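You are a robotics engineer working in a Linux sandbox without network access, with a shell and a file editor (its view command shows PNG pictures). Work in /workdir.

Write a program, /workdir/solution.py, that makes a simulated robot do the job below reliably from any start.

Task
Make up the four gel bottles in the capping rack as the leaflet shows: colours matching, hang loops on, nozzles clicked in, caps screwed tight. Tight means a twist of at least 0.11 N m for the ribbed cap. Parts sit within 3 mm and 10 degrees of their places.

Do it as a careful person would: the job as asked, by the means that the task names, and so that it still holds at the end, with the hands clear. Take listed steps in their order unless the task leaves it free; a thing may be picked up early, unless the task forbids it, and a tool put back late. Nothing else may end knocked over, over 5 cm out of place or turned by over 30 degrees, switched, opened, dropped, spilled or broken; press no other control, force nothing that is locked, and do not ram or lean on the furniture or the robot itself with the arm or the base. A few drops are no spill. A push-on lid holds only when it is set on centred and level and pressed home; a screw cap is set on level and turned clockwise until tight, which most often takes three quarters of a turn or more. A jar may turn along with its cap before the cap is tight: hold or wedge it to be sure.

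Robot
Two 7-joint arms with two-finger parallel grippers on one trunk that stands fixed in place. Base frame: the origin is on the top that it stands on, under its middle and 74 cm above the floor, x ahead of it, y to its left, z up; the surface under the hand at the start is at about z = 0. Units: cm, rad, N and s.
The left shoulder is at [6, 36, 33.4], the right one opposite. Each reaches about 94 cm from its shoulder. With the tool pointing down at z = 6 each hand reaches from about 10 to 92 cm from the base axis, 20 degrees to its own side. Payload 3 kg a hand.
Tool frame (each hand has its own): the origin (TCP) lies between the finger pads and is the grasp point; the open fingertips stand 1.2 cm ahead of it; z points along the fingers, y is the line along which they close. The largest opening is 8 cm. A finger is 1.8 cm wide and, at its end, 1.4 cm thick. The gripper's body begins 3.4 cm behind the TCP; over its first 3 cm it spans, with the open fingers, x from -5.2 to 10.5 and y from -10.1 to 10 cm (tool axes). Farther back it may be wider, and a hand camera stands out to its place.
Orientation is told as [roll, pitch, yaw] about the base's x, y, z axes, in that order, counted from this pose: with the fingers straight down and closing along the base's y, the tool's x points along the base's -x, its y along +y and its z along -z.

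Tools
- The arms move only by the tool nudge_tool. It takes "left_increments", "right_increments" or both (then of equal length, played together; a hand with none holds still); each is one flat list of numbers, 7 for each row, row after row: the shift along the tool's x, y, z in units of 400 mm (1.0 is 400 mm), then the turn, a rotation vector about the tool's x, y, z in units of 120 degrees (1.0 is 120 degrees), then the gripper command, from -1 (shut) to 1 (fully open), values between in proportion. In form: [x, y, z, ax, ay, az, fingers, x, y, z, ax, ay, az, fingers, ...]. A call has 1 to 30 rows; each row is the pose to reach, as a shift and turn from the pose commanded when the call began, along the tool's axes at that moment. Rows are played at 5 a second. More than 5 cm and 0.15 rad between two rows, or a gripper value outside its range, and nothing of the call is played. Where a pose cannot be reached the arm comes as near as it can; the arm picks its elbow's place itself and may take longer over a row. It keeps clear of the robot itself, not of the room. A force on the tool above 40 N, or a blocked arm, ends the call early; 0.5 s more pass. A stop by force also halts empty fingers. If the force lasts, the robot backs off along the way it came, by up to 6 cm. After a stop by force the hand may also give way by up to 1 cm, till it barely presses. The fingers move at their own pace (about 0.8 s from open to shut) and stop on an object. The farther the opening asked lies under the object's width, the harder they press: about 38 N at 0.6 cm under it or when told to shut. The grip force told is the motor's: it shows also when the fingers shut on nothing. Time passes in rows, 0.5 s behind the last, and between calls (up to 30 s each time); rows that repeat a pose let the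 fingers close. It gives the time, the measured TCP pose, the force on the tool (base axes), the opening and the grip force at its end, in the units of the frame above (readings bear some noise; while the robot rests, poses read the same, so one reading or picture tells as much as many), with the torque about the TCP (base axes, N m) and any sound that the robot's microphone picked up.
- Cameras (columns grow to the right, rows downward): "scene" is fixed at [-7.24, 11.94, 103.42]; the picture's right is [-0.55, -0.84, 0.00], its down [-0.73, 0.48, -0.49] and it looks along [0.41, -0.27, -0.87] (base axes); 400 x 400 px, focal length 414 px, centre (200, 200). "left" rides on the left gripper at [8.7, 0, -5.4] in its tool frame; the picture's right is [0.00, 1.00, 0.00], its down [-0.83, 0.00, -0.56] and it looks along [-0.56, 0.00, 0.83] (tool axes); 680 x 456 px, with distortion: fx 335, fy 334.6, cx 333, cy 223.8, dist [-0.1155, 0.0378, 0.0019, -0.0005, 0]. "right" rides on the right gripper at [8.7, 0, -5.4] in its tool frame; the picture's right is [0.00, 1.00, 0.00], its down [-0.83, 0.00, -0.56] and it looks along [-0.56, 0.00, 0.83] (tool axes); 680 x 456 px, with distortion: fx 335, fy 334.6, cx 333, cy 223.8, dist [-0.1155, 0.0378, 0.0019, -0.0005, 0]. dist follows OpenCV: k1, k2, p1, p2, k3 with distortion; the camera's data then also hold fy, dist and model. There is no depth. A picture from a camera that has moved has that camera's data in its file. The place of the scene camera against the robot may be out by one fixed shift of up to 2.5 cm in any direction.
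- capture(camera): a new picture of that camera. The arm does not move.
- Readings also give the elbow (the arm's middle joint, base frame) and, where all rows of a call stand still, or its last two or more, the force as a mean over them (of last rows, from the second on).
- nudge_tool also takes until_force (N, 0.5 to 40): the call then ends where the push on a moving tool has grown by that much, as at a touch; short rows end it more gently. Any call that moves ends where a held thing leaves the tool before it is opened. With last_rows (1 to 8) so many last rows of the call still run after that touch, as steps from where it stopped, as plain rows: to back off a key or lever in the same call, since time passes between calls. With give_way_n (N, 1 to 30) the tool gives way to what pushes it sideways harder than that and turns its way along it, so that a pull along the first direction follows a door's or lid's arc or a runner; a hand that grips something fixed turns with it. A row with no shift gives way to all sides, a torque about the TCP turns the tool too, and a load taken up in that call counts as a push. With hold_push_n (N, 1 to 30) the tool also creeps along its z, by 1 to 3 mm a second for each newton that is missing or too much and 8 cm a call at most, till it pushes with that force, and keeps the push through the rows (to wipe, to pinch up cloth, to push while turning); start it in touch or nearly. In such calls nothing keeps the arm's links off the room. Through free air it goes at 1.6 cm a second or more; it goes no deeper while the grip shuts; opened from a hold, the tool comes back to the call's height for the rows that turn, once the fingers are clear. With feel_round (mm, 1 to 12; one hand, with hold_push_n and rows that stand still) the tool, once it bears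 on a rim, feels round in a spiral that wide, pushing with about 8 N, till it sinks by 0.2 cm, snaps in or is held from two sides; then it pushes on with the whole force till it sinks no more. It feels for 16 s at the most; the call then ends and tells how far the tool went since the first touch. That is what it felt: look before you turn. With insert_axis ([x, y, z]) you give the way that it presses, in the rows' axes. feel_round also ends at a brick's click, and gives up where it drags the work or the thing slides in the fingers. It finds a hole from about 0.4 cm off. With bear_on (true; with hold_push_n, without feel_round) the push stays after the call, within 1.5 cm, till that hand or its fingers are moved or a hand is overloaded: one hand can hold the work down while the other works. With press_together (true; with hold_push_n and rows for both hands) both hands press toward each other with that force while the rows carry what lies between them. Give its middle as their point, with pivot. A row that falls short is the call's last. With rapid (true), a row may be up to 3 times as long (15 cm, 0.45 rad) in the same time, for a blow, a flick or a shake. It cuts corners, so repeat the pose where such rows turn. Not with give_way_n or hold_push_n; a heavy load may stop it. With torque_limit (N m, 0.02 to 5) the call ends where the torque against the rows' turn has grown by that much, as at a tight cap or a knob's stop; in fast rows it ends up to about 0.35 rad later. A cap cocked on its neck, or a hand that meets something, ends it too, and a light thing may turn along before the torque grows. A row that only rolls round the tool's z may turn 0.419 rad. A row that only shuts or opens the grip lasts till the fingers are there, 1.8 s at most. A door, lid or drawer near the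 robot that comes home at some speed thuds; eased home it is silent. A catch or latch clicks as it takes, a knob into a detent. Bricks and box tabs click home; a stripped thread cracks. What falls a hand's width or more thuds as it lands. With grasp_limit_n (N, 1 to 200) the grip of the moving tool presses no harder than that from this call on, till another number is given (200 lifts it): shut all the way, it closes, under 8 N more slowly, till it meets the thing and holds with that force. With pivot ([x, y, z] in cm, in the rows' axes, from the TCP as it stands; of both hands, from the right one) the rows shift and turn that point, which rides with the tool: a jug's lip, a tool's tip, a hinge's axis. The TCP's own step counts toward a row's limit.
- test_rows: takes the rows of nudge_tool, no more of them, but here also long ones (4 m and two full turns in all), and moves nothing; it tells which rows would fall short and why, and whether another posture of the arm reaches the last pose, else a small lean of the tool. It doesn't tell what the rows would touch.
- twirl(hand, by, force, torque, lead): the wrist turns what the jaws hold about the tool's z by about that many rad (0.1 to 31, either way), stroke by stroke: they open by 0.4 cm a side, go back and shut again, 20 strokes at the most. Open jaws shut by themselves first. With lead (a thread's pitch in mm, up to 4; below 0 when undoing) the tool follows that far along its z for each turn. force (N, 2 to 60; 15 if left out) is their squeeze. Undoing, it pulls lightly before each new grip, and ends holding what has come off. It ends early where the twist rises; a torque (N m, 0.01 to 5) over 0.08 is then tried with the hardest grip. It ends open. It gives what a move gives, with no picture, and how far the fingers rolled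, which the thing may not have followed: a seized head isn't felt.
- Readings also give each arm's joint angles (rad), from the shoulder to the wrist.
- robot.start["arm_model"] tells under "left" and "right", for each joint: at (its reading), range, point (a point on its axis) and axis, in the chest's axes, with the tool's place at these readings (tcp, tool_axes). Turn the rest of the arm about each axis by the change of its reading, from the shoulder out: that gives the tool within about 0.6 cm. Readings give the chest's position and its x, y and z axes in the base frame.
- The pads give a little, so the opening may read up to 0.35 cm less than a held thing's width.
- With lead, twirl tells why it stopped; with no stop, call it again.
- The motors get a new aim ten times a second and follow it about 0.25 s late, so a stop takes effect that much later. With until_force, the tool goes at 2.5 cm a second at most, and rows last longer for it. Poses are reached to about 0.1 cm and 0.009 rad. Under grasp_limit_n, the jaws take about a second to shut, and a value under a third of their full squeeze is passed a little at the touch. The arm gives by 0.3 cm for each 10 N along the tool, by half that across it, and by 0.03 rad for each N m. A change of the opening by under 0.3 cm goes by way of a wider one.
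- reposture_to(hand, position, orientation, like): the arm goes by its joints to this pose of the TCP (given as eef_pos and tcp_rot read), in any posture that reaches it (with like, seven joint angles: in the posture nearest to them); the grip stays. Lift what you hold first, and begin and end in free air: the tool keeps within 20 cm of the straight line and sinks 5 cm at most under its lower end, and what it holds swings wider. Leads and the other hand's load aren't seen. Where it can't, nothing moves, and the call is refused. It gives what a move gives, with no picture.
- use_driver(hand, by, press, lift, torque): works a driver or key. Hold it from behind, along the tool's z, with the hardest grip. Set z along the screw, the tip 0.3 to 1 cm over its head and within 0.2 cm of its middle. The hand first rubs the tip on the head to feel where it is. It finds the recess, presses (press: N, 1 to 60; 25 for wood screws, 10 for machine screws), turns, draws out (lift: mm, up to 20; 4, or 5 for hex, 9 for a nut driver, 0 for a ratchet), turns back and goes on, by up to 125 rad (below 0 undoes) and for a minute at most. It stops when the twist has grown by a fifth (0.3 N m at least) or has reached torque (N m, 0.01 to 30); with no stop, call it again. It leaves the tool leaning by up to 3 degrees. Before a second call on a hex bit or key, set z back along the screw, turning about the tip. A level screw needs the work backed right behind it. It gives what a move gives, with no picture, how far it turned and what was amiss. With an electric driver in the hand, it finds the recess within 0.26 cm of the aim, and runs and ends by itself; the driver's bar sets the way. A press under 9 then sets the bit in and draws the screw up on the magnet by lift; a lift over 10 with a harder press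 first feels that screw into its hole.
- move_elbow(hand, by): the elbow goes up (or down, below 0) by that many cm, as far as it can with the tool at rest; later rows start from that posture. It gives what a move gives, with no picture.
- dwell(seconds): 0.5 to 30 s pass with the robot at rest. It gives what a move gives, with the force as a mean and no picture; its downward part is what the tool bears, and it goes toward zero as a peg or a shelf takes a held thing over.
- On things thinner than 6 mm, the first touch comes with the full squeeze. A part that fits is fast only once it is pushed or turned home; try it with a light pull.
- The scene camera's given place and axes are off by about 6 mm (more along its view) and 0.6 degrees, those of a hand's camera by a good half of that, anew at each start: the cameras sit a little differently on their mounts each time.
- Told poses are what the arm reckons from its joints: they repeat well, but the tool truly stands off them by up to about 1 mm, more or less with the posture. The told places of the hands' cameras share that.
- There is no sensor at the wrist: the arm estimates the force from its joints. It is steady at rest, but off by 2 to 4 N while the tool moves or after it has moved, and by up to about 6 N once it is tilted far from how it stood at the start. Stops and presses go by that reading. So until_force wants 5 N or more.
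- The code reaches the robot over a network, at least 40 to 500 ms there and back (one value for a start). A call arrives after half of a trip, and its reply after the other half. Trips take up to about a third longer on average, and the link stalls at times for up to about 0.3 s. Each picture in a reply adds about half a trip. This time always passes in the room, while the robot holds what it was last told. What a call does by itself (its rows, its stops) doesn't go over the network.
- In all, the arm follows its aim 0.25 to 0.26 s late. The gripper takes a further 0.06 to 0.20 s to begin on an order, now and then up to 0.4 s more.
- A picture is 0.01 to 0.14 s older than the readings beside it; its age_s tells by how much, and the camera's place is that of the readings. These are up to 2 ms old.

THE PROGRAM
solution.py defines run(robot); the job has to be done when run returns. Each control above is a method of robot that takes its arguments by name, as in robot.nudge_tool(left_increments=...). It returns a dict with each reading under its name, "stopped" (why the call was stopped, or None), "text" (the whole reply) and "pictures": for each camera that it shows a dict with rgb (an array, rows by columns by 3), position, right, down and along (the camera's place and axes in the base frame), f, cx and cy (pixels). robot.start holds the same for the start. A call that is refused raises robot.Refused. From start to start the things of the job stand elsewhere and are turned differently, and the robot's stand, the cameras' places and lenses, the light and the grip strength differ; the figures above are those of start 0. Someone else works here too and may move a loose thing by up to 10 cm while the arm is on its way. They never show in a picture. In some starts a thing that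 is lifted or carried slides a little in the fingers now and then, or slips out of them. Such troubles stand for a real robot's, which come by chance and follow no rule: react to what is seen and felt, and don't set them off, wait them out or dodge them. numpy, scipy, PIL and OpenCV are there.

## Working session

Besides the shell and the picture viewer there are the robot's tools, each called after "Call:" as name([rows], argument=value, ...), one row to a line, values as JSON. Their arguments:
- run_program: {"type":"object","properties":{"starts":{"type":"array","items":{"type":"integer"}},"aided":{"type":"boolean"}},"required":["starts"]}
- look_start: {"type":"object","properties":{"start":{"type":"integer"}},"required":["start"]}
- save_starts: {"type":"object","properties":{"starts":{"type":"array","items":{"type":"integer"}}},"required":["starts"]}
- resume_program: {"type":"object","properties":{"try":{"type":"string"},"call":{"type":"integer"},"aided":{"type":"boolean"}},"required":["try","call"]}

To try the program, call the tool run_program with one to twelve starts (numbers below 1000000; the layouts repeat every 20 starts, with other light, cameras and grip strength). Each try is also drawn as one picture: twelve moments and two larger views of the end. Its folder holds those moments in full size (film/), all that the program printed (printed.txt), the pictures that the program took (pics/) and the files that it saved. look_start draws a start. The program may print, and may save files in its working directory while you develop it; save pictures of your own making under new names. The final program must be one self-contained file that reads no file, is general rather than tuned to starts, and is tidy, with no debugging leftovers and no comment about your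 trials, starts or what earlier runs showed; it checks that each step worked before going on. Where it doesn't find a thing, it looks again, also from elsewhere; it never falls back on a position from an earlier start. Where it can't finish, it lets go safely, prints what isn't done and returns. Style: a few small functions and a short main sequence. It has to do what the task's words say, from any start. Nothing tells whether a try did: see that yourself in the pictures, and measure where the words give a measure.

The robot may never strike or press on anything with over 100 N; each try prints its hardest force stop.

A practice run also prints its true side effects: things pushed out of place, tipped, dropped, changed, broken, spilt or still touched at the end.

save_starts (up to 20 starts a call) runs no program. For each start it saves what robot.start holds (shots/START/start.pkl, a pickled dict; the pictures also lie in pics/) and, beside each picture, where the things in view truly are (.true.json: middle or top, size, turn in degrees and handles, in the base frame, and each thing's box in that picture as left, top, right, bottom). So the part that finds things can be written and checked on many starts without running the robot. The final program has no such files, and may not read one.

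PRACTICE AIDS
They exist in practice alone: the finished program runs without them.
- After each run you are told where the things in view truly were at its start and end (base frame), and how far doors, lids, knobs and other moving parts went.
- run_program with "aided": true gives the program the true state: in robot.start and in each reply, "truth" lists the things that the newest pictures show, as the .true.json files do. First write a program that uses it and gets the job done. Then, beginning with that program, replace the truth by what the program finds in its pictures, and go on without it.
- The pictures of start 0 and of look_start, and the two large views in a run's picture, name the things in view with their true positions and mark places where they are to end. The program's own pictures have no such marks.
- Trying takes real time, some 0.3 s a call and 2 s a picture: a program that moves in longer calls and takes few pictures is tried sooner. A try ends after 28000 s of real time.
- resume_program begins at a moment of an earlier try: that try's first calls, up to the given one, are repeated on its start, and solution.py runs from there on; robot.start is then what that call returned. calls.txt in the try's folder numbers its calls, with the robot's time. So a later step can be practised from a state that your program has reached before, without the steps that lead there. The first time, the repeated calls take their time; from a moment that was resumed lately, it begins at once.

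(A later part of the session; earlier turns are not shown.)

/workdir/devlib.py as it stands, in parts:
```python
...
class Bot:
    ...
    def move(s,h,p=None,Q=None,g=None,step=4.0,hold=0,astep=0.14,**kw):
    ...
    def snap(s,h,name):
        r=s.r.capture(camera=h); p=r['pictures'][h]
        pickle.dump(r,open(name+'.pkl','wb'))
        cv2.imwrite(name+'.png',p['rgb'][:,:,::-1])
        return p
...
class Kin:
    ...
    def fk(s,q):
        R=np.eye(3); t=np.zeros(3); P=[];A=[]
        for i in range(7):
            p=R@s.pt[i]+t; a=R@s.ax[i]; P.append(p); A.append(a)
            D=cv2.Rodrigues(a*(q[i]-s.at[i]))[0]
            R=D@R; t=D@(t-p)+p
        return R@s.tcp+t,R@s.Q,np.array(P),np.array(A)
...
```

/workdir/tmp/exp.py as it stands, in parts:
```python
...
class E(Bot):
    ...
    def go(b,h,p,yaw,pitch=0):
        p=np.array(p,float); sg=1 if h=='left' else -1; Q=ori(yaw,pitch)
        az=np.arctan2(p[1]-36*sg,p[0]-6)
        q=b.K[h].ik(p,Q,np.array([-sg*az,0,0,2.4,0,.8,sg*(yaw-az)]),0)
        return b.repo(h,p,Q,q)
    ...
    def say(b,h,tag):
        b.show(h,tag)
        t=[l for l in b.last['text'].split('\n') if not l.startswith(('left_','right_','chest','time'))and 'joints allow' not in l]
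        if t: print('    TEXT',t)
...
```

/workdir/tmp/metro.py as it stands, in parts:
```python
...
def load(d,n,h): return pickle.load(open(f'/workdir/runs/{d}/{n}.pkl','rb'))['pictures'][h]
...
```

View /workdir/runs/015_start11/film.png

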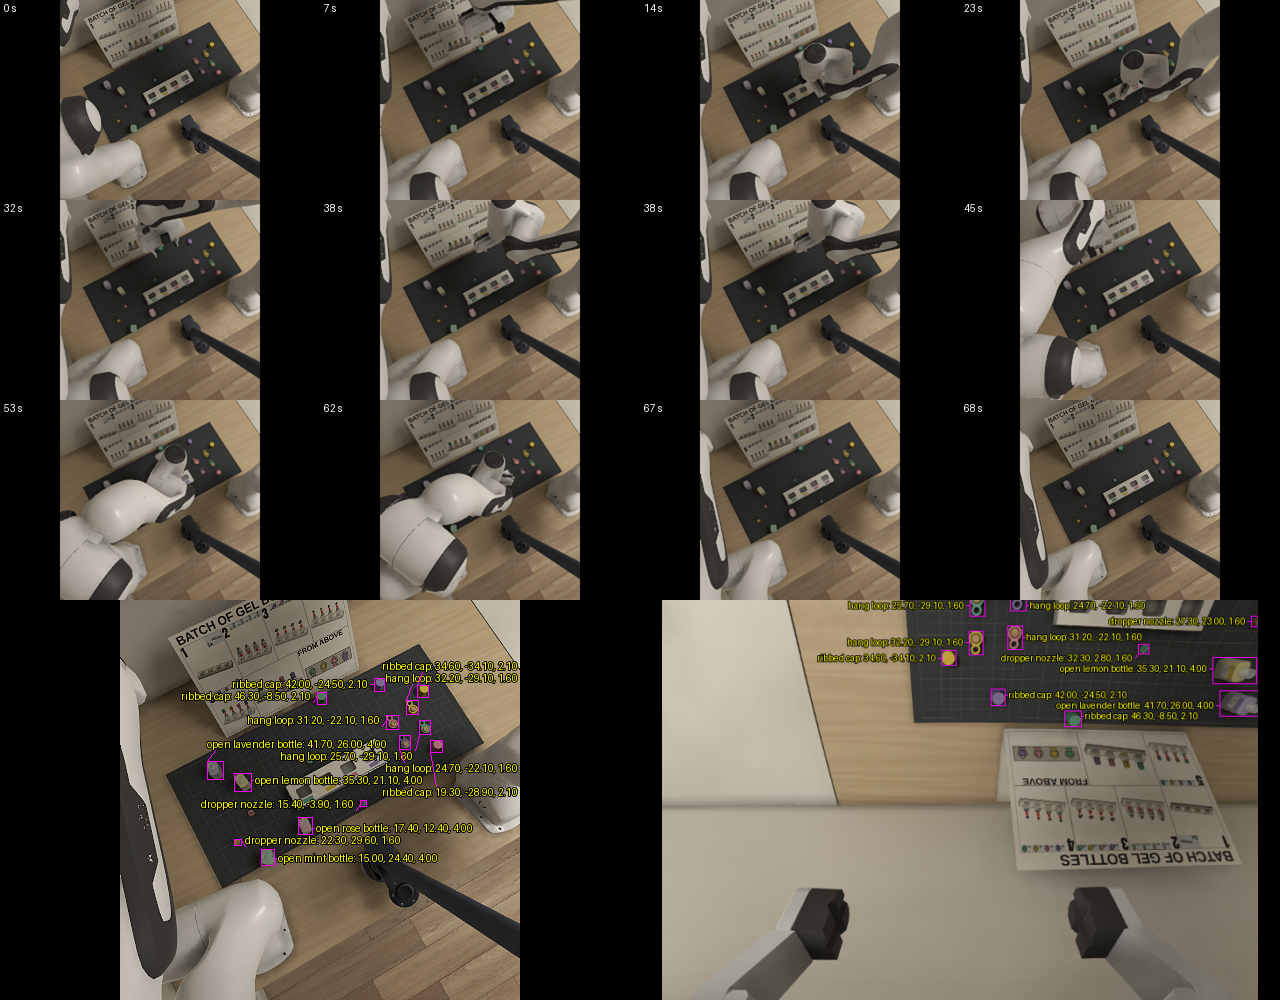

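```bash
cd /workdir; cat runs/015_start11/printed.txt; cat runs/015_start18/calls.txt | sed -n 12,22p; ls runs/015_start18/film; python3 -c "
import cv2,numpy as np,glob
f=sorted(glob.glob('runs/015_start11/film/*'))[3:7]+sorted(glob.glob('runs/015_start18/film/*'))[3:7]
I=[cv2.imread(x) for x in f]; print(I[0].shape)
cv2.imwrite('tmp/a.png',np.vstack([np.hstack(I[:4]),np.hstack(I[4:])]))"
```

```text
 t 31.5 [35.98, -5.02, 25.03] [-0.002, -0.698, -3.14] q [0.621, 0.094, 0.005, 2.169, 0.387, 1.482, -2.672] elb [15.1, -29.4, 64.1] None
53.16498827934265
12 21.7 s reposture_to
13 22.1 s capture
14 24.1 s reposture_to
15 30.3 s reposture_to
16 30.6 s capture
17 36.4 s reposture_to
18 38.7 s reposture_to
19 40.1 s reposture_to
20 40.5 s capture
21 42.5 s reposture_to
22 42.9 s capture
00_0s.png
01_6s.png
02_13s.png
03_13s.png
04_22s.png
05_30s.png
06_36s.png
07_43s.png
08_49s.png
09_49s.png
10_58s.png
11_63s.png
(400, 640, 3)
```

View /workdir/tmp/a.png

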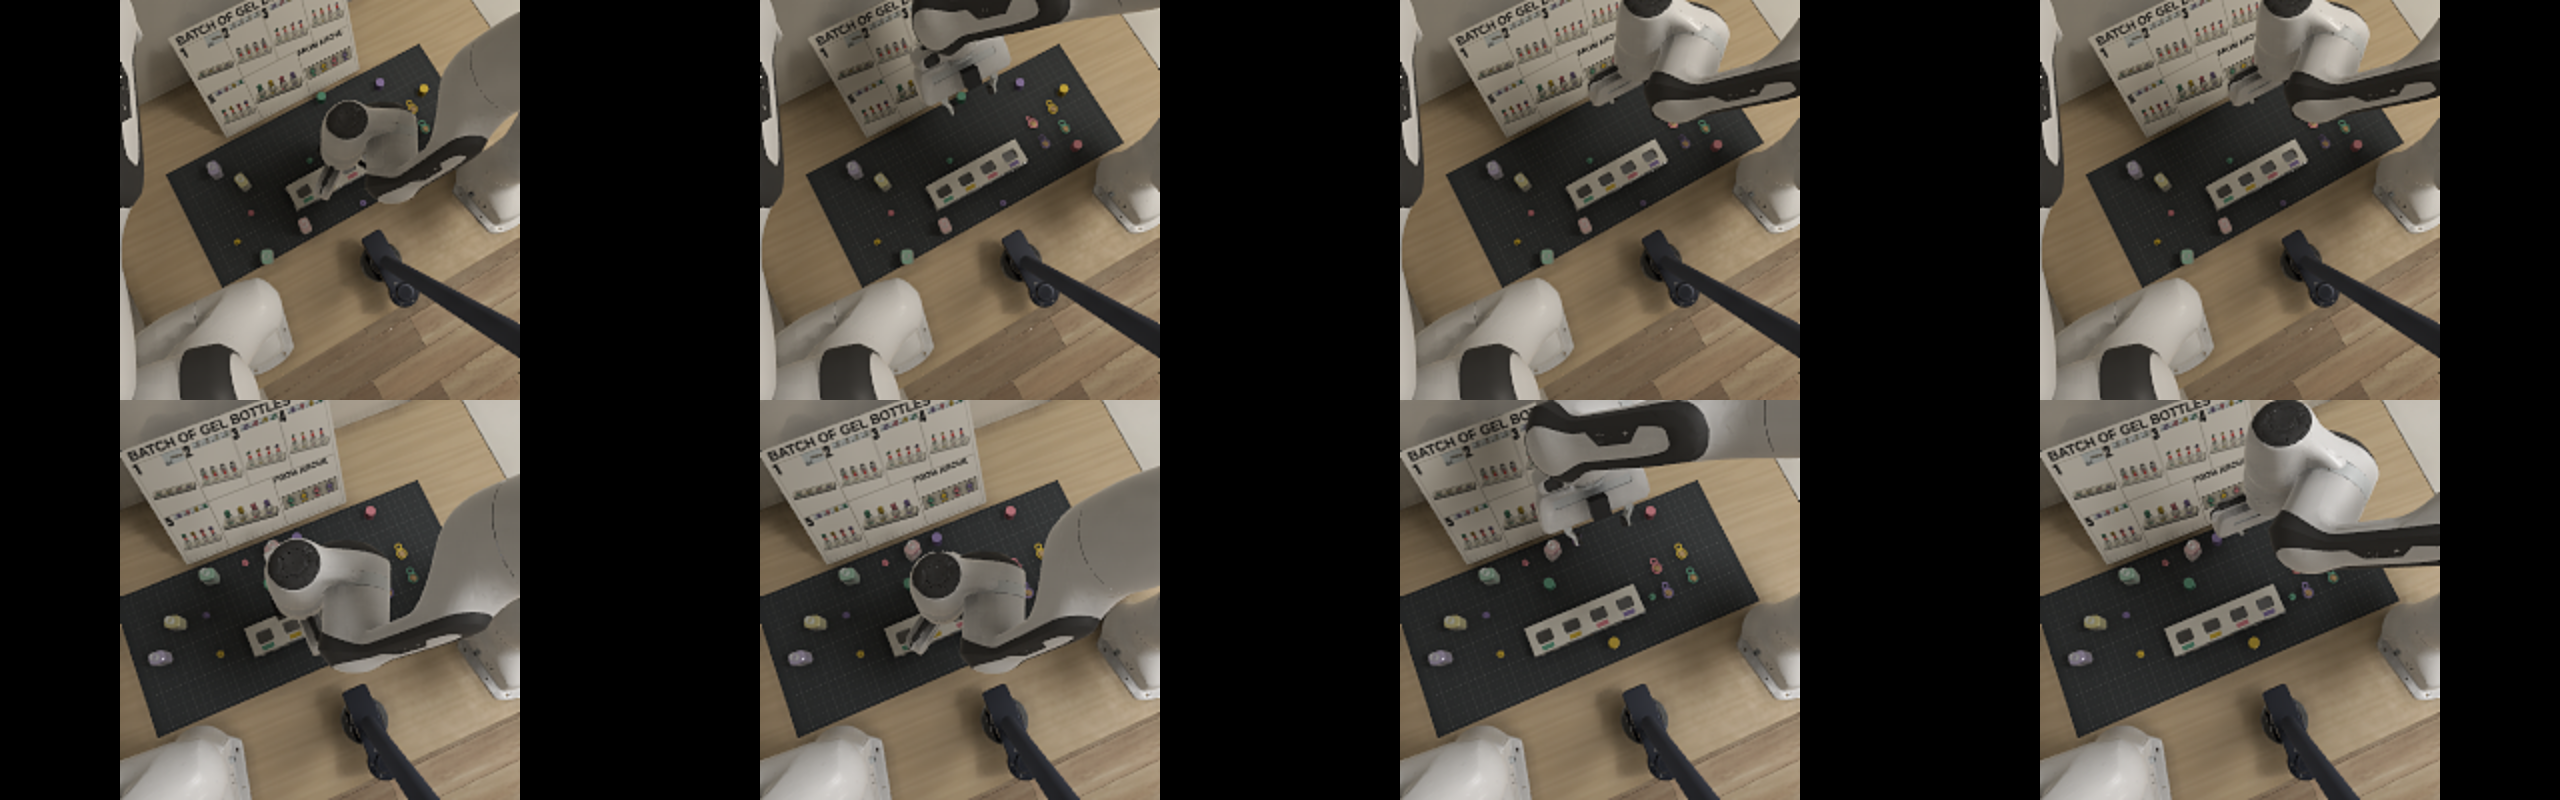

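```bash
cd /workdir; paste <(cut -d' ' -f1,2,4 runs/015_start11/calls.txt) <(cut -d' ' -f2 runs/015_start12/calls.txt) <(cut -d' ' -f2 runs/015_start18/calls.txt) <(cut -d' ' -f2 runs/015_start19/calls.txt) | awk '{printf "%s %s %.1f %.1f %.1f %.1f\n",$1,$3,$2-a,$4-b,$5-c,$6-d; a=$2;b=$4;c=$5;d=$6}' | grep repo; python3 -c "
import pickle
for s in (11,12,18,19):
    D=pickle.load(open(f'runs/015_start{s}/data.pkl','rb'))
    print(s,[ (k,D[k]['position'].round(0).tolist()) for k in D if 'truth' not in k])
    st=pickle.load(open(f'shots/{s}/start.pkl','rb')); print({k:st[k] for k in st if 'eef' in k or 'joint' in k or 'elbow' in k})
"
```

```text
1 reposture_to 1.9 2.0 1.7 1.9
2 reposture_to 2.0 1.9 2.1 1.5
4 reposture_to 2.2 2.3 1.9 1.5
6 reposture_to 2.7 2.2 2.6 2.1
8 reposture_to 3.4 3.7 3.3 2.9
10 reposture_to 3.4 3.0 3.4 2.9
12 reposture_to 4.8 4.2 4.7 4.2
14 reposture_to 2.2 1.7 2.0 1.6
15 reposture_to 6.1 5.8 6.2 5.8
17 reposture_to 5.9 5.4 5.8 5.3
18 reposture_to 2.4 2.1 2.3 2.0
19 reposture_to 1.6 1.5 1.4 1.5
21 reposture_to 2.8 2.3 2.0 2.2
23 reposture_to 3.5 2.2 2.7 3.0
25 reposture_to 3.5 3.7 3.3 2.9
27 reposture_to 3.5 3.0 3.3 2.9
29 reposture_to 4.8 4.2 4.7 4.2
31 reposture_to 2.1 1.7 2.0 1.6
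32 reposture_to 2.8 2.4 2.5 2.2
11 [('right_s0', [33.0, -30.0, 42.0]), ('right_s1', [33.0, -8.0, 42.0]), ('right_c0', [17.0, -2.0, 22.0]), ('right_c1', [25.0, -10.0, 22.0]), ('right_c2', [34.0, -2.0, 22.0]), ('right_c3', [18.0, -6.0, 17.0]), ('pole', [46.0, -5.0, 24.0]), ('left_s0', [33.0, 30.0, 42.0]), ('left_s1', [33.0, 10.0, 42.0]), ('left_c0', [17.0, -2.0, 22.0]), ('left_c1', [25.0, 7.0, 22.0]), ('left_c2', [34.0, -2.0, 22.0]), ('left_c3', [18.0, 3.0, 17.0])]
{'left_eef_pos': [62.6, 28.45, 31.96], 'left_joint angles': [0.079, 0.08, 0.056, 2.0, -0.005, 1.059, 0.138], 'left_elbow': [16.7, 34.7, 64.2], 'right_eef_pos': [63.56, -26.29, 28.68], 'right_joint angles': [0.122, 0.15, 0.045, 1.998, -0.009, 0.993, 0.173], 'right_elbow': [18.7, -33.99, 63.41]}
12 [('right_s0', [33.0, -30.0, 42.0]), ('right_s1', [33.0, -8.0, 42.0]), ('right_c0', [17.0, -2.0, 22.0]), ('right_c1', [25.0, -10.0, 22.0]), ('right_c2', [34.0, -2.0, 22.0]), ('right_c3', [18.0, -7.0, 17.0]), ('pole', [46.0, -5.0, 24.0]), ('left_s0', [33.0, 30.0, 42.0]), ('left_s1', [33.0, 10.0, 42.0]), ('left_c0', [17.0, -2.0, 23.0]), ('left_c1', [25.0, 7.0, 22.0]), ('left_c2', [34.0, -2.0, 22.0]), ('left_c3', [18.0, 3.0, 17.0])]
{'left_eef_pos': [57.86, 31.85, 28.53], 'left_joint angles': [0.075, -0.028, 0.005, 2.229, 0.0, 0.941, 0.08], 'left_elbow': [13.29, 35.39, 65.2], 'right_eef_pos': [47.6, -9.49, 25.87], 'right_joint angles': [0.485, -0.068, 0.082, 2.353, 0.007, 0.855, 0.562], 'right_elbow': [11.11, -32.62, 65.51]}
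18 [('right_s0', [33.0, -30.0, 42.0]), ('right_s1', [33.0, -8.0, 42.0]), ('right_c0', [17.0, 3.0, 22.0]), ('right_c1', [25.0, -5.0, 22.0]), ('right_c2', [34.0, 3.0, 22.0]), ('right_c3', [18.0, -2.0, 17.0]), ('pole', [46.0, -5.0, 23.0]), ('left_s0', [33.0, 30.0, 42.0]), ('left_s1', [33.0, 10.0, 42.0]), ('left_c0', [17.0, 3.0, 22.0]), ('left_c1', [25.0, 12.0, 22.0]), ('left_c2', [34.0, 3.0, 22.0]), ('left_c3', [18.0, 8.0, 17.0])]
{'left_eef_pos': [58.66, 33.27, 33.63], 'left_joint angles': [0.023, -0.063, 0.028, 2.133, 0.002, 1.07, 0.052], 'left_elbow': [12.2, 35.59, 65.51], 'right_eef_pos': [62.57, -8.07, 27.41], 'right_joint angles': [0.384, 0.302, 0.082, 1.819, -0.03, 1.025, 0.476], 'right_elbow': [21.8, -28.9, 61.08]}
19 [('right_s0', [33.0, -30.0, 42.0]), ('right_s1', [33.0, -8.0, 42.0]), ('right_c0', [17.0, 8.0, 22.0]), ('right_c1', [25.0, -0.0, 22.0]), ('right_c2', [34.0, 8.0, 22.0]), ('right_c3', [18.0, 4.0, 17.0]), ('pole', [46.0, -5.0, 23.0]), ('left_s0', [33.0, 30.0, 42.0]), ('left_s1', [33.0, 10.0, 42.0]), ('left_c0', [17.0, 8.0, 22.0]), ('left_c1', [25.0, 17.0, 22.0]), ('left_c2', [34.0, 8.0, 22.0]), ('left_c3', [18.0, 13.0, 17.0])]
{'left_eef_pos': [56.43, 32.69, 28.1], 'left_joint angles': [0.024, -0.065, 0.04, 2.285, 0.003, 0.922, 0.063], 'left_elbow': [12.19, 35.5, 65.49], 'right_eef_pos': [56.47, -12.8, 33.18], 'right_joint angles': [0.351, 0.024, 0.082, 2.04, -0.002, 1.079, 0.433], 'right_elbow': [14.21, -32.32, 64.81]}
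```

```bash
cd /workdir; cp solution.py tmp/collect1.py; cat > solution.py <<'E'
import sys; sys.path.insert(0,'/workdir/tmp')
from exp import *
def run(robot):
    b=E(robot); b.js('left','start')
    r=b.go('left',[35,33,55],0); b.js('left'); b.say('left','park')
    r=b.go('left',[35,33,55],0); b.js('left')
    r=b.go('right',[35,-33,45],0); b.js('right'); b.say('right','park')
    r=b.go('right',[45,-20,45],0,-1.2); b.js('right'); b.snap('right','up')
    r=b.go('right',[45,-20,45],0,-1.9); b.js('right'); b.snap('right','up2')
E
```

```text
(no output)
```

Call:
run_program(starts=[11,18], aided=true)

```text
start 11: the program ran to its end; ended at 19 s after 7 calls; force stops 1, the hardest at 40 N; side effects: none; picture: runs/016_start11/film.png
truly, at the start (base frame, cm): open mint bottle middle [15.0, 24.4, 4.0], turned -23.0 degrees; hang loop middle [25.7, -29.1, 1.6], turned 0.0 degrees; open lemon bottle middle [35.3, 21.1, 4.0], turned -172.0 degrees; hang loop middle [32.2, -29.1, 1.6], turned 0.0 degrees; open rose bottle middle [17.4, 12.4, 4.0], turned -4.0 degrees; hang loop middle [31.2, -22.1, 1.6], turned 0.0 degrees; open lavender bottle middle [41.7, 26.0, 4.0], turned -10.0 degrees; hang loop middle [24.7, -22.1, 1.6], turned 0.0 degrees; ribbed cap middle [46.3, -8.5, 2.1], turned 103.0 degrees; dropper nozzle middle [22.3, 29.6, 1.6], turned 56.0 degrees; ribbed cap middle [34.6, -34.1, 2.1], turned -27.0 degrees; ribbed cap middle [19.3, -28.9, 2.1], turned 170.0 degrees; dropper nozzle middle [15.4, -3.9, 1.6], turned -155.0 degrees; ribbed cap middle [42.0, -24.5, 2.1], turned -51.0 degrees; bottling leaflet middle [58.9, -1.6, 13.3], turned -90.0 degrees
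truly, at the end (base frame, cm): open mint bottle middle [15.0, 24.4, 4.0], turned -23.0 degrees; hang loop middle [25.7, -29.1, 1.6], turned 0.0 degrees; open lemon bottle middle [35.3, 21.1, 4.0], turned -172.0 degrees; hang loop middle [32.2, -29.1, 1.6], turned 0.0 degrees; open rose bottle middle [17.4, 12.4, 4.0], turned -4.0 degrees; hang loop middle [31.2, -22.1, 1.6], turned 0.0 degrees; open lavender bottle middle [41.7, 26.0, 4.0], turned -10.0 degrees; hang loop middle [24.7, -22.1, 1.6], turned 0.0 degrees; ribbed cap middle [46.3, -8.5, 2.1], turned 103.0 degrees; dropper nozzle middle [22.3, 29.6, 1.6], turned 56.0 degrees; ribbed cap middle [19.3, -28.9, 2.1], turned 170.0 degrees; dropper nozzle middle [15.4, -3.9, 1.6], turned -155.0 degrees; ribbed cap middle [42.0, -24.5, 2.1], turned -51.0 degrees; bottling leaflet middle [58.9, -1.6, 13.3], turned -90.0 degrees
start t 0.0 [62.6, 28.45, 31.96] [0.0, 0.0, 0.002] q [0.079, 0.08, 0.056, 2.0, -0.005, 1.059, 0.138] elb [16.7, 34.7, 64.2] None
 t 1.9 [48.45, 31.07, 47.56] [0.009, -0.003, 0.0] q [0.072, -0.419, 0.038, 2.135, 0.007, 1.422, 0.106] elb [0.7, 36.11, 65.6] stopped (left hand): the force on the tool passed its limit at 40 N (the readings are from after the stop); the commanded pose is now the measured one
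park t 1.9 [48.45, 31.07, 47.56] [0.009, -0.003, 0.0] F [0.7, -0.2, -1.0] M [-0.2, 0.05, 0.06] gap 8.0 0.1 stop stopped (left hand): the force on the tool passed its limit at 40 N (the readings are from after the stop); the commanded pose is now the measured one
    TEXT ['the left wrist leant on something, up to 41 N', 'stops so far: 1, the hardest at 40 N', 'stopped (left hand): the force on the tool passed its limit at 40 N (the readings are from after the stop); the commanded pose is now the measured one']
 t 3.5 [47.67, 31.14, 47.64] [0.009, 0.005, 0.002] q [0.072, -0.438, 0.038, 2.147, 0.009, 1.438, 0.106] elb [0.1, 36.09, 65.49] stopped (left hand): the arm was blocked; the commanded pose is now the measured one
 t 6.3 [35.01, -33.02, 44.98] [-0.002, -0.003, 0.002] q [0.098, -0.862, 0.005, 2.506, 0.002, 1.494, 0.098] elb [-12.49, -37.81, 60.19] None
park t 6.3 [35.01, -33.02, 44.98] [-0.002, -0.003, 0.002] F [0.7, 1.9, 0.4] M [-0.34, -0.09, 0.16] gap 8.0 0.0 stop None
    TEXT ['the left wrist leant on something, up to 13 N', 'hardest press of base, trunk or arm so far: 34 N', 'stops so far: 2, the hardest at 40 N']
 t 9.7 [44.97, -19.98, 44.99] [0.009, -1.2, -0.007] q [0.337, -0.806, 0.007, 2.779, -1.6, 0.314, 1.737] elb [-10.2, -41.58, 61.19] None
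 t 18.0 [45.02, -19.97, 44.96] [-3.135, -1.239, 3.133] q [-0.239, -0.997, 0.84, 2.869, -2.431, 0.712, -3.115] elb [-15.41, -24.48, 55.19] None

start 18: the program ran to its end; ended at 18 s after 7 calls; force stops 0; side effects: none; picture: runs/016_start18/film.png
truly, at the start (base frame, cm): open mint bottle middle [43.5, 20.1, 4.0], turned -103.0 degrees; hang loop middle [25.7, -24.1, 1.6], turned 0.0 degrees; open lemon bottle middle [36.1, 30.9, 4.0], turned -109.0 degrees; hang loop middle [32.2, -24.1, 1.6], turned 0.0 degrees; open rose bottle middle [43.7, 4.1, 4.0], turned 117.0 degrees; hang loop middle [31.2, -17.1, 1.6], turned 0.0 degrees; open lavender bottle middle [29.8, 36.5, 4.0], turned -94.0 degrees; hang loop middle [24.7, -17.1, 1.6], turned 0.0 degrees; dropper nozzle middle [24.5, -13.2, 1.6], turned 154.0 degrees; ribbed cap middle [36.6, 7.9, 2.1], turned 75.0 degrees; dropper nozzle middle [25.7, 24.1, 1.6], turned 127.0 degrees; ribbed cap middle [18.0, -0.6, 2.1], turned 153.0 degrees; dropper nozzle middle [43.9, 11.3, 1.6], turned 61.0 degrees; ribbed cap middle [43.8, -21.3, 2.1], turned 17.0 degrees; dropper nozzle middle [35.5, 24.1, 1.6], turned 38.0 degrees; ribbed cap middle [44.4, -2.3, 2.1], turned -13.0 degrees
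truly, at the end (base frame, cm): open mint bottle middle [43.5, 20.1, 4.0], turned -103.0 degrees; hang loop middle [25.7, -24.1, 1.6], turned 0.0 degrees; open lemon bottle middle [36.1, 30.9, 4.0], turned -109.0 degrees; hang loop middle [32.2, -24.1, 1.6], turned 0.0 degrees; open rose bottle middle [43.7, 4.1, 4.0], turned 117.0 degrees; hang loop middle [31.2, -17.1, 1.6], turned 0.0 degrees; open lavender bottle middle [29.8, 36.5, 4.0], turned -94.0 degrees; hang loop middle [24.7, -17.1, 1.6], turned 0.0 degrees; dropper nozzle middle [24.5, -13.2, 1.6], turned 154.0 degrees; ribbed cap middle [36.6, 7.9, 2.1], turned 75.0 degrees; dropper nozzle middle [25.7, 24.1, 1.6], turned 127.0 degrees; ribbed cap middle [18.0, -0.6, 2.1], turned 153.0 degrees; dropper nozzle middle [43.9, 11.3, 1.6], turned 61.0 degrees; ribbed cap middle [43.8, -21.3, 2.1], turned 17.0 degrees; dropper nozzle middle [35.5, 24.1, 1.6], turned 38.0 degrees; ribbed cap middle [44.4, -2.3, 2.1], turned -13.0 degrees
start t 0.0 [58.66, 33.27, 33.63] [0.0, -0.001, 0.002] q [0.023, -0.063, 0.028, 2.133, 0.002, 1.07, 0.052] elb [12.2, 35.59, 65.51] None
 t 2.1 [35.0, 33.02, 55.06] [0.002, -0.003, 0.002] q [0.091, -0.78, 0.009, 2.197, 0.003, 1.721, 0.098] elb [-10.29, 37.4, 61.71] None
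park t 2.1 [35.0, 33.02, 55.06] [0.002, -0.003, 0.002] F [0.1, -0.2, -1.0] M [0.06, 0.12, -0.09] gap 7.99 0.0 stop None
 t 3.2 [35.0, 33.02, 54.97] [0.002, 0.0, 0.002] q [0.091, -0.778, 0.009, 2.197, 0.003, 1.723, 0.098] elb [-10.29, 37.4, 61.71] None
 t 6.1 [34.98, -33.02, 45.01] [0.0, 0.002, 0.0] q [0.101, -0.859, 0.0, 2.503, 0.0, 1.497, 0.103] elb [-12.4, -37.9, 60.29] None
park t 6.1 [34.98, -33.02, 45.01] [0.0, 0.002, 0.0] F [0.7, -0.2, -1.2] M [0.08, 0.08, 0.04] gap 7.99 0.1 stop None
 t 9.5 [44.97, -20.01, 44.97] [0.0, -1.202, 0.002] q [0.335, -0.806, 0.009, 2.779, -1.606, 0.314, 1.74] elb [-10.21, -41.59, 61.19] None
 t 17.7 [45.01, -19.99, 44.97] [-3.142, -1.241, -3.14] q [-0.236, -0.997, 0.836, 2.871, -2.438, 0.714, -3.11] elb [-15.41, -24.6, 55.19] None
```

```bash
cd /workdir; python3 -c "
import cv2,numpy as np,glob
I=[cv2.imread(f'runs/016_start{s}/{n}.png') for s in (11,18) for n in ('up','up2')]
cv2.imwrite('tmp/a.png',np.vstack([np.hstack(I[:2]),np.hstack(I[2:])]))"
```

```text
(no output)
```

View /workdir/tmp/a.png

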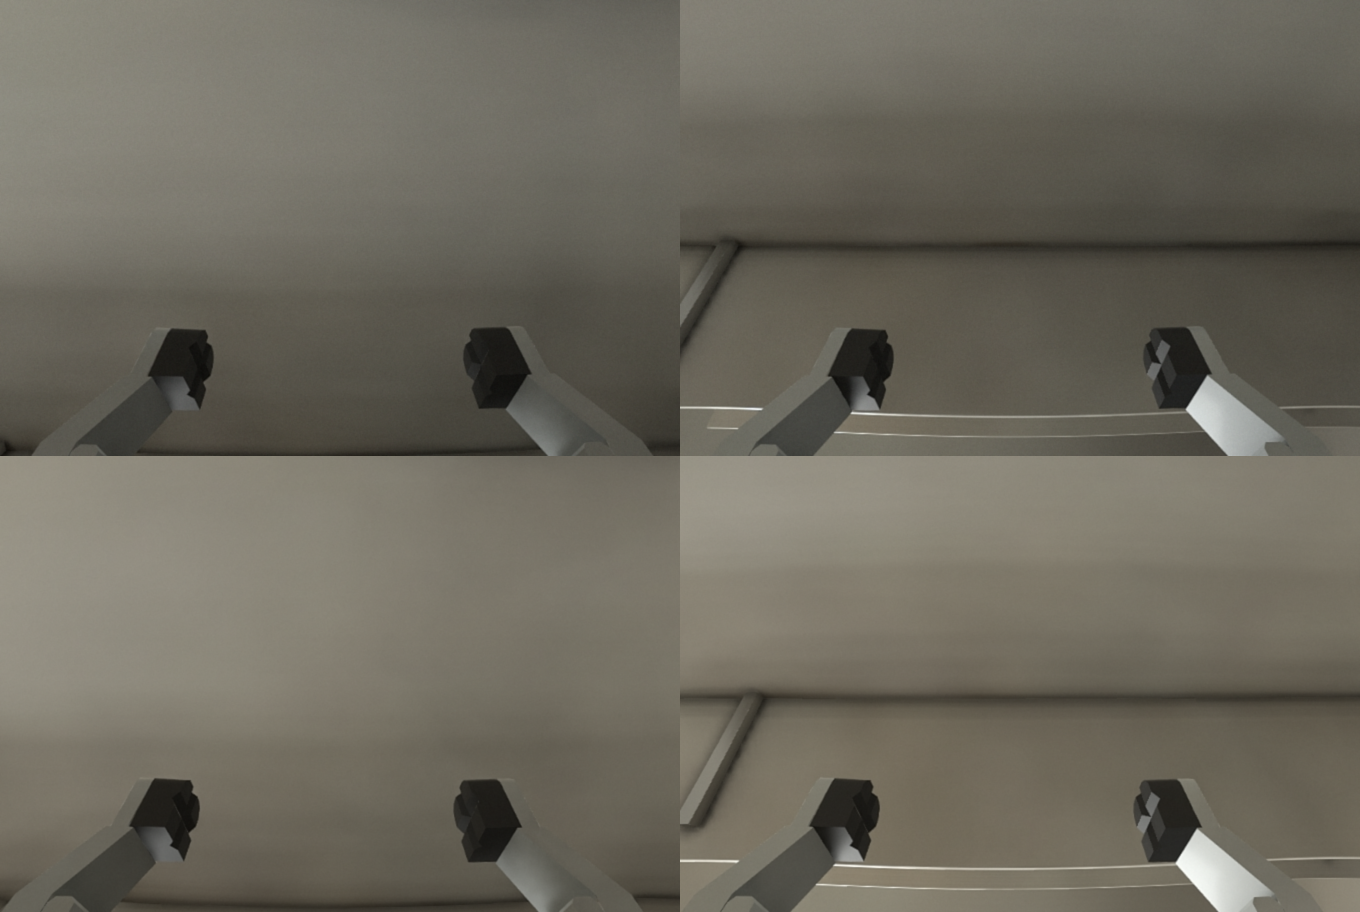

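View /workdir/runs/016_start11/film.png

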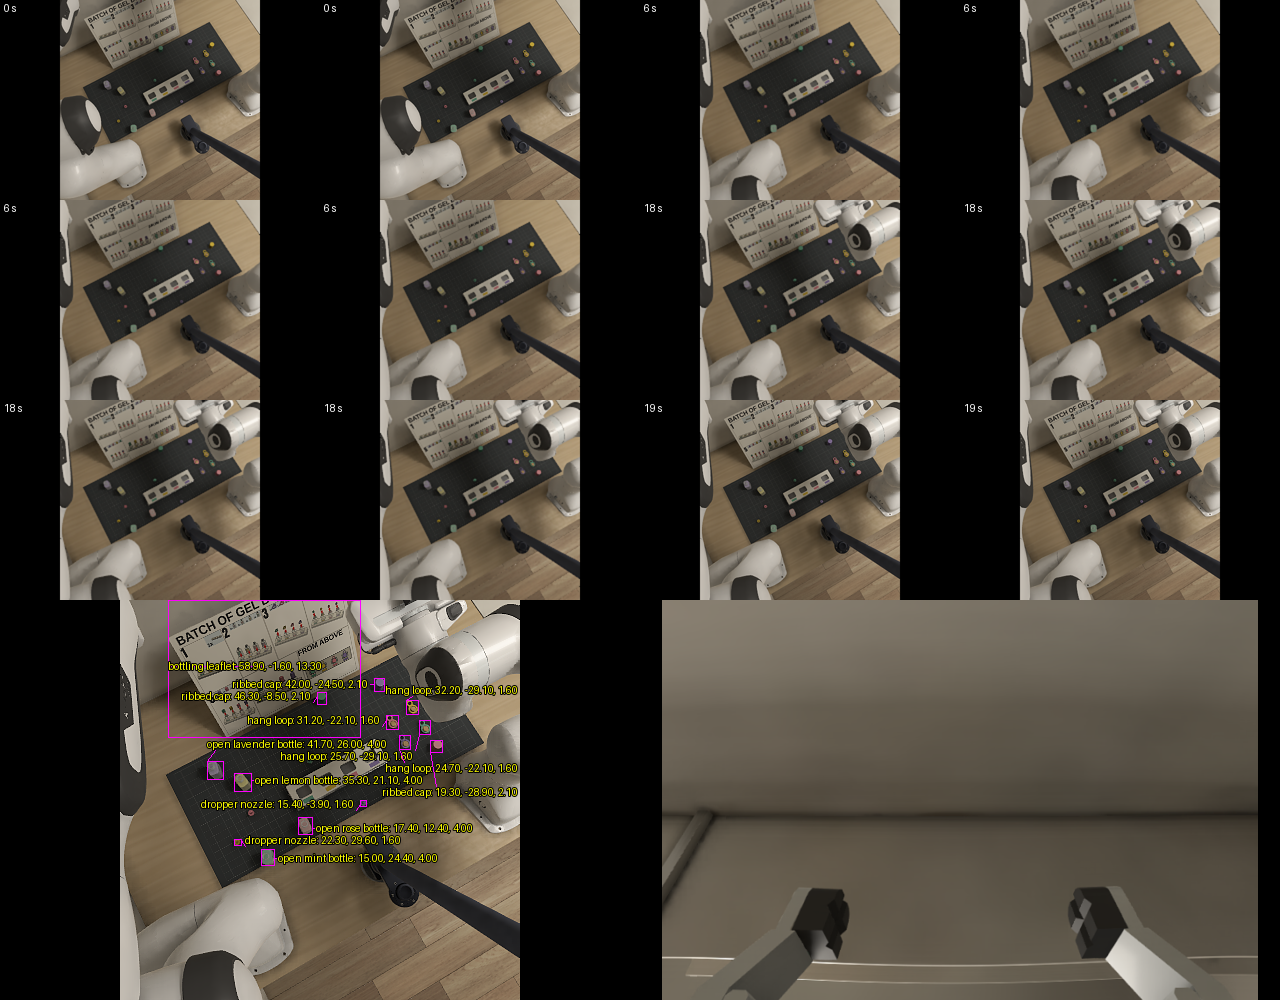

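```bash
cd /workdir; python3 -c "
import pickle,cv2,numpy as np
for s,rows in ((11,(245,416,437)),(18,(243,413,433))):
    p=pickle.load(open(f'runs/016_start{s}/up2.pkl','rb'))['pictures']['right']
    K=np.array([[p['f'],0,p['cx']],[0,p['fy'],p['cy']],[0,0,1]]); R=np.array([p['right'],p['down'],p['along']]).T; t=p['position']; print(t,p['along'])
    ray=lambda u,v:R@np.r_[cv2.undistortPoints(np.array([[[u,v]]],float),K,p['dist']).ravel(),1]
    d=ray(333,rows[0]); P=t+d*(68.3-t[0])/d[0]; print('wall line',P)
    d=ray(333,rows[1]); F=t+d*(P[2]-t[2])/d[2]; print('front',F)
    d=ray(333,rows[2]); print('top',t+d*(F[0]-t[0])/d[0])
    d=ray(50 if s==11 else 73,243); print('bracket',t+d*(68.3-t[0])/d[0])
"
cat > solution.py <<'E'
import sys; sys.path.insert(0,'/workdir/tmp')
from exp import *
def run(robot):
    b=E(robot)
    r=b.go('left',[36,33,30],0); b.js('left')
    r=b.go('right',[35,-33,35],0); b.js('right')
    r=b.go('right',[40,-15,40],0,-1.2); b.js('right')
    Q=ori(0,-1.6)
    b.move('right',[40,-15,40],Q); b.js('right'); b.snap('right','u0')
    b.move('right',[40,-15,40],Rot.from_euler('x',1.2).as_matrix()@Q); b.js('right'); b.snap('right','u1')
    b.move('right',[40,-15,40],Q)
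    b.move('right',[40,-15,40],Rot.from_euler('x',-1.2).as_matrix()@Q); b.js('right'); b.snap('right','u2')
    b.move('right',[40,-15,40],Q)
    b.move('right',[40,-15,42],ori(0,-2.3)); b.js('right'); b.snap('right','u3')
E
```

```text
[ 42.83 -20.01  35.04] [0.5979 0.0009 0.8015]
wall line [ 68.3        -19.96269855  74.11637694]
front [ 46.95106208 -19.9373129   74.11637694]
top [ 46.95106208 -19.86503172 109.78598456]
bracket [ 68.3        -62.00898391  73.95751442]
[ 42.76 -20.01  35.03] [5.995e-01 7.000e-04 8.004e-01]
wall line [ 68.3        -19.98610036  73.54525019]
front [ 47.18290689 -20.04322123  73.54525019]
top [ 47.18290689 -20.07488289 101.57425253]
bracket [ 68.3        -58.03294057  73.51102526]
```

Call:
run_program(starts=[0], aided=true)

```text
start 0: the program ran to its end; ended at 19 s after 13 calls; force stops 0; side effects: none; picture: runs/017_start0/film.png
truly, at the start (base frame, cm): open mint bottle middle [40.9, 8.4, 4.0], turned -59.0 degrees; hang loop middle [30.7, -34.1, 1.6], turned 0.0 degrees; open lemon bottle middle [20.0, 22.3, 4.0], turned 7.0 degrees; hang loop middle [37.2, -34.1, 1.6], turned 0.0 degrees; open rose bottle middle [36.4, 30.1, 4.0], turned 171.0 degrees; hang loop middle [36.2, -27.1, 1.6], turned 0.0 degrees; open lavender bottle middle [38.3, 25.1, 4.0], turned 96.0 degrees; hang loop middle [29.7, -27.1, 1.6], turned 0.0 degrees; dropper nozzle middle [40.8, -12.0, 1.6], turned -146.0 degrees; ribbed cap middle [21.3, -29.1, 2.1], turned 98.0 degrees; dropper nozzle middle [46.1, 19.4, 1.6], turned -102.0 degrees; ribbed cap middle [44.8, 1.2, 2.1], turned -178.0 degrees; dropper nozzle middle [19.2, -17.3, 1.6], turned -85.0 degrees; ribbed cap middle [26.9, -40.0, 2.1], turned 45.0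 degrees; dropper nozzle middle [45.8, 4.8, 1.6], turned 60.0 degrees; ribbed cap middle [47.2, -3.2, 2.1], turned 69.0 degrees
truly, at the end (base frame, cm): open mint bottle middle [40.9, 8.4, 4.0], turned -59.0 degrees; hang loop middle [30.7, -34.1, 1.6], turned 0.0 degrees; open lemon bottle middle [20.0, 22.3, 4.0], turned 7.0 degrees; open rose bottle middle [36.4, 30.1, 4.0], turned 171.0 degrees; hang loop middle [36.2, -27.1, 1.6], turned 0.0 degrees; open lavender bottle middle [38.3, 25.1, 4.0], turned 96.0 degrees; hang loop middle [29.7, -27.1, 1.6], turned 0.0 degrees; dropper nozzle middle [40.8, -12.0, 1.6], turned -146.0 degrees; ribbed cap middle [21.3, -29.1, 2.1], turned 98.0 degrees; dropper nozzle middle [46.1, 19.4, 1.6], turned -102.0 degrees; ribbed cap middle [44.8, 1.2, 2.1], turned -178.0 degrees; dropper nozzle middle [19.2, -17.3, 1.6], turned -85.0 degrees; dropper nozzle middle [45.8, 4.8, 1.6], turned 60.0 degrees; ribbed cap middle [47.2, -3.2, 2.1], turned 69.0 degrees; bottling leaflet middle [64.3, -14.1, 13.3], turned -90.0 degrees; capping rack middle [30.4, -6.6, 1.9], turned -90.0 degrees
 t 2.2 [35.98, 33.07, 30.0] [-0.002, -0.004, -0.004] q [0.096, -0.784, 0.002, 2.848, 0.003, 1.073, 0.093] elb [-10.4, 37.6, 61.6] None
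 t 4.0 [34.96, -33.01, 35.01] [0.0, -0.002, 0.0] q [0.098, -0.867, 0.005, 2.763, 0.003, 1.243, 0.099] elb [-12.71, -37.8, 60.1] None
 t 7.2 [40.03, -14.98, 40.0] [0.005, -1.197, -0.005] q [0.653, -0.82, 0.019, 2.882, -1.599, 0.607, 1.901] elb [-7.99, -46.5, 61.0] None
 t 8.7 [40.0, -15.01, 40.03] [0.11, -1.541, -0.105] q [1.47, -0.967, -0.6, 3.012, -2.19, 1.391, 2.072] elb [8.41, -58.49, 56.89] None
 t 9.6 [39.99, -15.01, 40.03] [0.072, -1.54, -0.07] q [1.47, -0.965, -0.599, 3.012, -2.187, 1.393, 2.072] elb [8.41, -58.5, 57.0] None
 t 14.5 [39.98, -14.98, 40.0] [-1.456, 0.827, 1.677] q [1.094, -0.843, -0.276, 2.972, -2.061, 1.065, -0.225] elb [-0.39, -53.31, 60.31] None
 t 18.8 [39.95, -13.7, 40.48] [-1.695, -0.349, 2.061] q [0.946, -0.878, -0.382, 3.0, -2.859, 0.794, 1.398] elb [-2.91, -53.6, 59.49] None
```

```bash
cd /workdir; python3 -c "
import cv2,numpy as np,glob,pickle
I=[cv2.imread(f'runs/017_start0/u{n}.png') for n in range(4)]
for n in range(4):
    p=pickle.load(open(f'runs/017_start0/u{n}.pkl','rb'))['pictures']['right']; print(p['position'],p['along'],p['down'])
cv2.imwrite('tmp/a.png',np.vstack([np.hstack(I[:2]),np.hstack(I[2:])]))"
```

```text
[ 34.4  -15.02  31.49] [0.8428 0.0017 0.5381] [-0.5381 -0.0048  0.8428]
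[ 34.38 -15.03  31.49] [8.433e-01 3.000e-04 5.374e-01] [-0.5374 -0.0027  0.8433]
[ 35.3  -20.96  46.74] [ 0.7839  0.3976 -0.4769] [-0.6198  0.5452 -0.5645]
[ 38.99 -23.23  36.87] [0.4915 0.8216 0.2889] [-0.8694  0.4437  0.2174]
```

View /workdir/tmp/a.png

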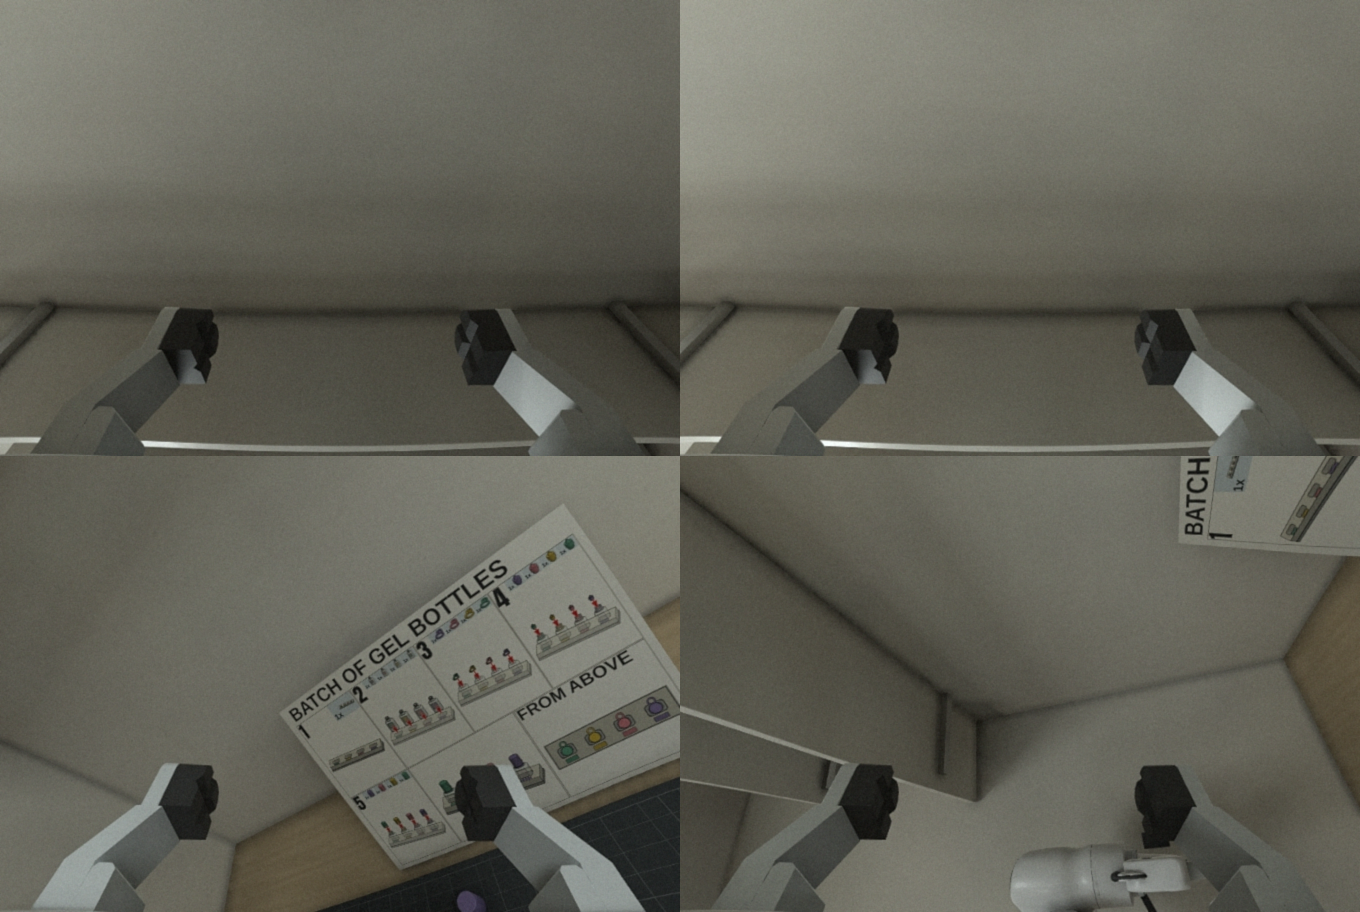

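```bash
cd /workdir; python3 -c "
import pickle,cv2,numpy as np
def cam(n):
    p=pickle.load(open(f'runs/017_start0/{n}.pkl','rb'))['pictures']['right']
    K=np.array([[p['f'],0,p['cx']],[0,p['fy'],p['cy']],[0,0,1]]); R=np.array([p['right'],p['down'],p['along']]).T; t=p['position']
    return t,lambda u,v:R@np.r_[cv2.undistortPoints(np.array([[[u,v]]],float),K,p['dist']).ravel(),1]
t,r=cam('u2'); d=r(235,388); C=t-d*t[2]/d[2]; print(C)
t,r=cam('u3'); d=r(605,204); C=t-d*t[2]/d[2]; print(C)
d=r(298,264); print('shelf corner',t+d*(C[1]-t[1])/d[1],t+d*(C[0]-t[0])/d[0])
d=r(296,345); print('shelf front',t+d*(C[1]-t[1])/d[1])
t,r=cam('u0'); d=r(333,314); P=t+d*(C[0]-t[0])/d[0]; print(P); d=r(333,447); print(t+d*(P[2]-t[2])/d[2])
import sys; sys.path.insert(0,'.')
from devlib import *
st=pickle.load(open('shots/0/start.pkl','rb')); K=Kin(st,'left'); print(K.fk([0.072, -0.419, 0.038, 2.135, 0.007, 1.422, 0.106])[2].round(1)); print(K.rng, K.ax.round(2), K.at)
for s in range(20):
    st=pickle.load(open(f'shots/{s}/start.pkl','rb')); print(s,st['left_eef_pos'],st['right_eef_pos'],st['left_tcp_rot'],st['right_tcp_rot'])
print(st.keys())
"
```

```text
[75.44661831 54.02840411  0.        ]
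[73.58810043 52.58158582  0.        ]
shelf corner [74.48462765 52.58158582 74.22776043] [73.58810043 50.66672843 73.284174  ]
shelf front [53.25979466 52.58158582 74.85376379]
[ 73.58810043 -14.99557126  74.62018591]
[ 52.31661949 -15.07334149  74.62018591]
[[ 6.  36.  33.4]
 [ 6.  36.  33.4]
 [-6.8 36.9 62.3]
 [ 0.7 36.1 65.6]
 [39.6 31.9 68.2]
 [39.6 31.9 68.2]
 [48.4 31.  57.6]]
[[-2.86234  2.86234]
 [-1.72788  1.72788]
 [-2.86234  2.86234]
 [ 0.10472  3.03687]
 [-2.86234  2.86234]
 [-0.57596  3.12414]
 [-3.64774  2.07694]] [[ 0.    0.   -1.  ]
 [ 0.43  0.9   0.  ]
 [-0.06  0.03 -1.  ]
 [ 0.49  0.87 -0.  ]
 [-0.76  0.43  0.48]
 [ 0.49  0.87  0.  ]
 [-0.   -0.    1.  ]] [ 0.44052  0.06981  0.06929  2.00538 -0.0096   1.06832  0.50964]
0 [55.66, 8.39, 32.32] [54.02, -42.73, 35.27] [0.004, 0.0, -0.005] [0.0, 0.0, 0.0]
1 [54.34, 15.98, 33.7] [55.28, -25.5, 33.94] [0.0, 0.0, 0.0] [0.0, 0.0, 0.0]
2 [49.32, 26.45, 25.49] [59.24, -16.82, 34.62] [0.0, 0.002, 0.0] [0.0, 0.0, 0.002]
3 [59.6, 22.16, 29.57] [49.5, -23.14, 32.88] [0.0, 0.0, 0.0] [0.0, 0.0, -0.002]
4 [48.53, 0.45, 35.84] [42.15, -45.51, 34.63] [0.0, 0.0, 0.002] [0.002, 0.0, -0.002]
5 [49.75, 32.3, 27.94] [60.08, -19.88, 33.42] [0.0, 0.0, 0.0] [0.0, 0.0, 0.0]
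6 [54.67, 31.91, 35.75] [65.38, -22.65, 34.41] [0.002, 0.002, -0.002] [0.0, 0.0, 0.0]
7 [45.87, 31.33, 33.19] [58.09, -10.23, 31.37] [0.0, -0.002, 0.0] [0.0, 0.0, 0.0]
8 [53.69, 5.49, 29.68] [53.5, -37.08, 27.28] [0.002, -0.004, 0.0] [0.0, 0.002, 0.0]
9 [55.28, 8.63, 26.49] [53.93, -43.01, 35.65] [0.0, -0.005, -0.004] [0.0, 0.0, 0.0]
10 [48.19, 22.59, 35.3] [54.33, -24.19, 27.19] [0.0, -0.002, 0.002] [0.0, 0.001, 0.002]
11 [62.6, 28.45, 31.96] [63.56, -26.29, 28.68] [0.0, 0.0, 0.002] [0.0, 0.0, 0.002]
12 [57.86, 31.85, 28.53] [47.6, -9.49, 25.87] [0.0, 0.0, 0.0] [0.0, 0.0, 0.0]
13 [52.93, 9.0, 33.16] [48.99, -45.85, 27.55] [0.0, 0.0, 0.0] [0.0, 0.0, 0.0]
14 [62.96, 28.21, 30.69] [56.51, -28.29, 28.94] [0.0, 0.0, 0.0] [0.0, 0.0, 0.0]
15 [54.77, 38.88, 27.34] [56.38, -5.11, 30.27] [0.0, 0.0, 0.003] [0.0, 0.0, 0.0]
16 [56.8, 21.42, 28.88] [46.49, -28.41, 26.24] [0.0, 0.0, 0.0] [0.0, -0.002, 0.0]
17 [56.25, 23.86, 32.51] [62.66, -27.79, 26.31] [0.0, -0.002, 0.002] [0.0, 0.0, 0.0]
18 [58.66, 33.27, 33.63] [62.57, -8.07, 27.41] [0.0, -0.001, 0.002] [-0.002, 0.002, 0.002]
19 [56.43, 32.69, 28.1] [56.47, -12.8, 33.18] [0.0, 0.0, 0.0] [0.0, 0.0, 0.0]
dict_keys(['stopped', 'text', 'time', 'left_eef_pos', 'left_tcp_rot', 'left_force', 'left_moment', 'left_finger_gap', 'left_gripper_force', 'left_joint angles', 'left_elbow', 'right_eef_pos', 'right_tcp_rot', 'right_force', 'right_moment', 'right_finger_gap', 'right_gripper_force', 'right_joint angles', 'right_elbow', 'chest position', 'chest axes', 'pictures', 'arm_model'])
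```

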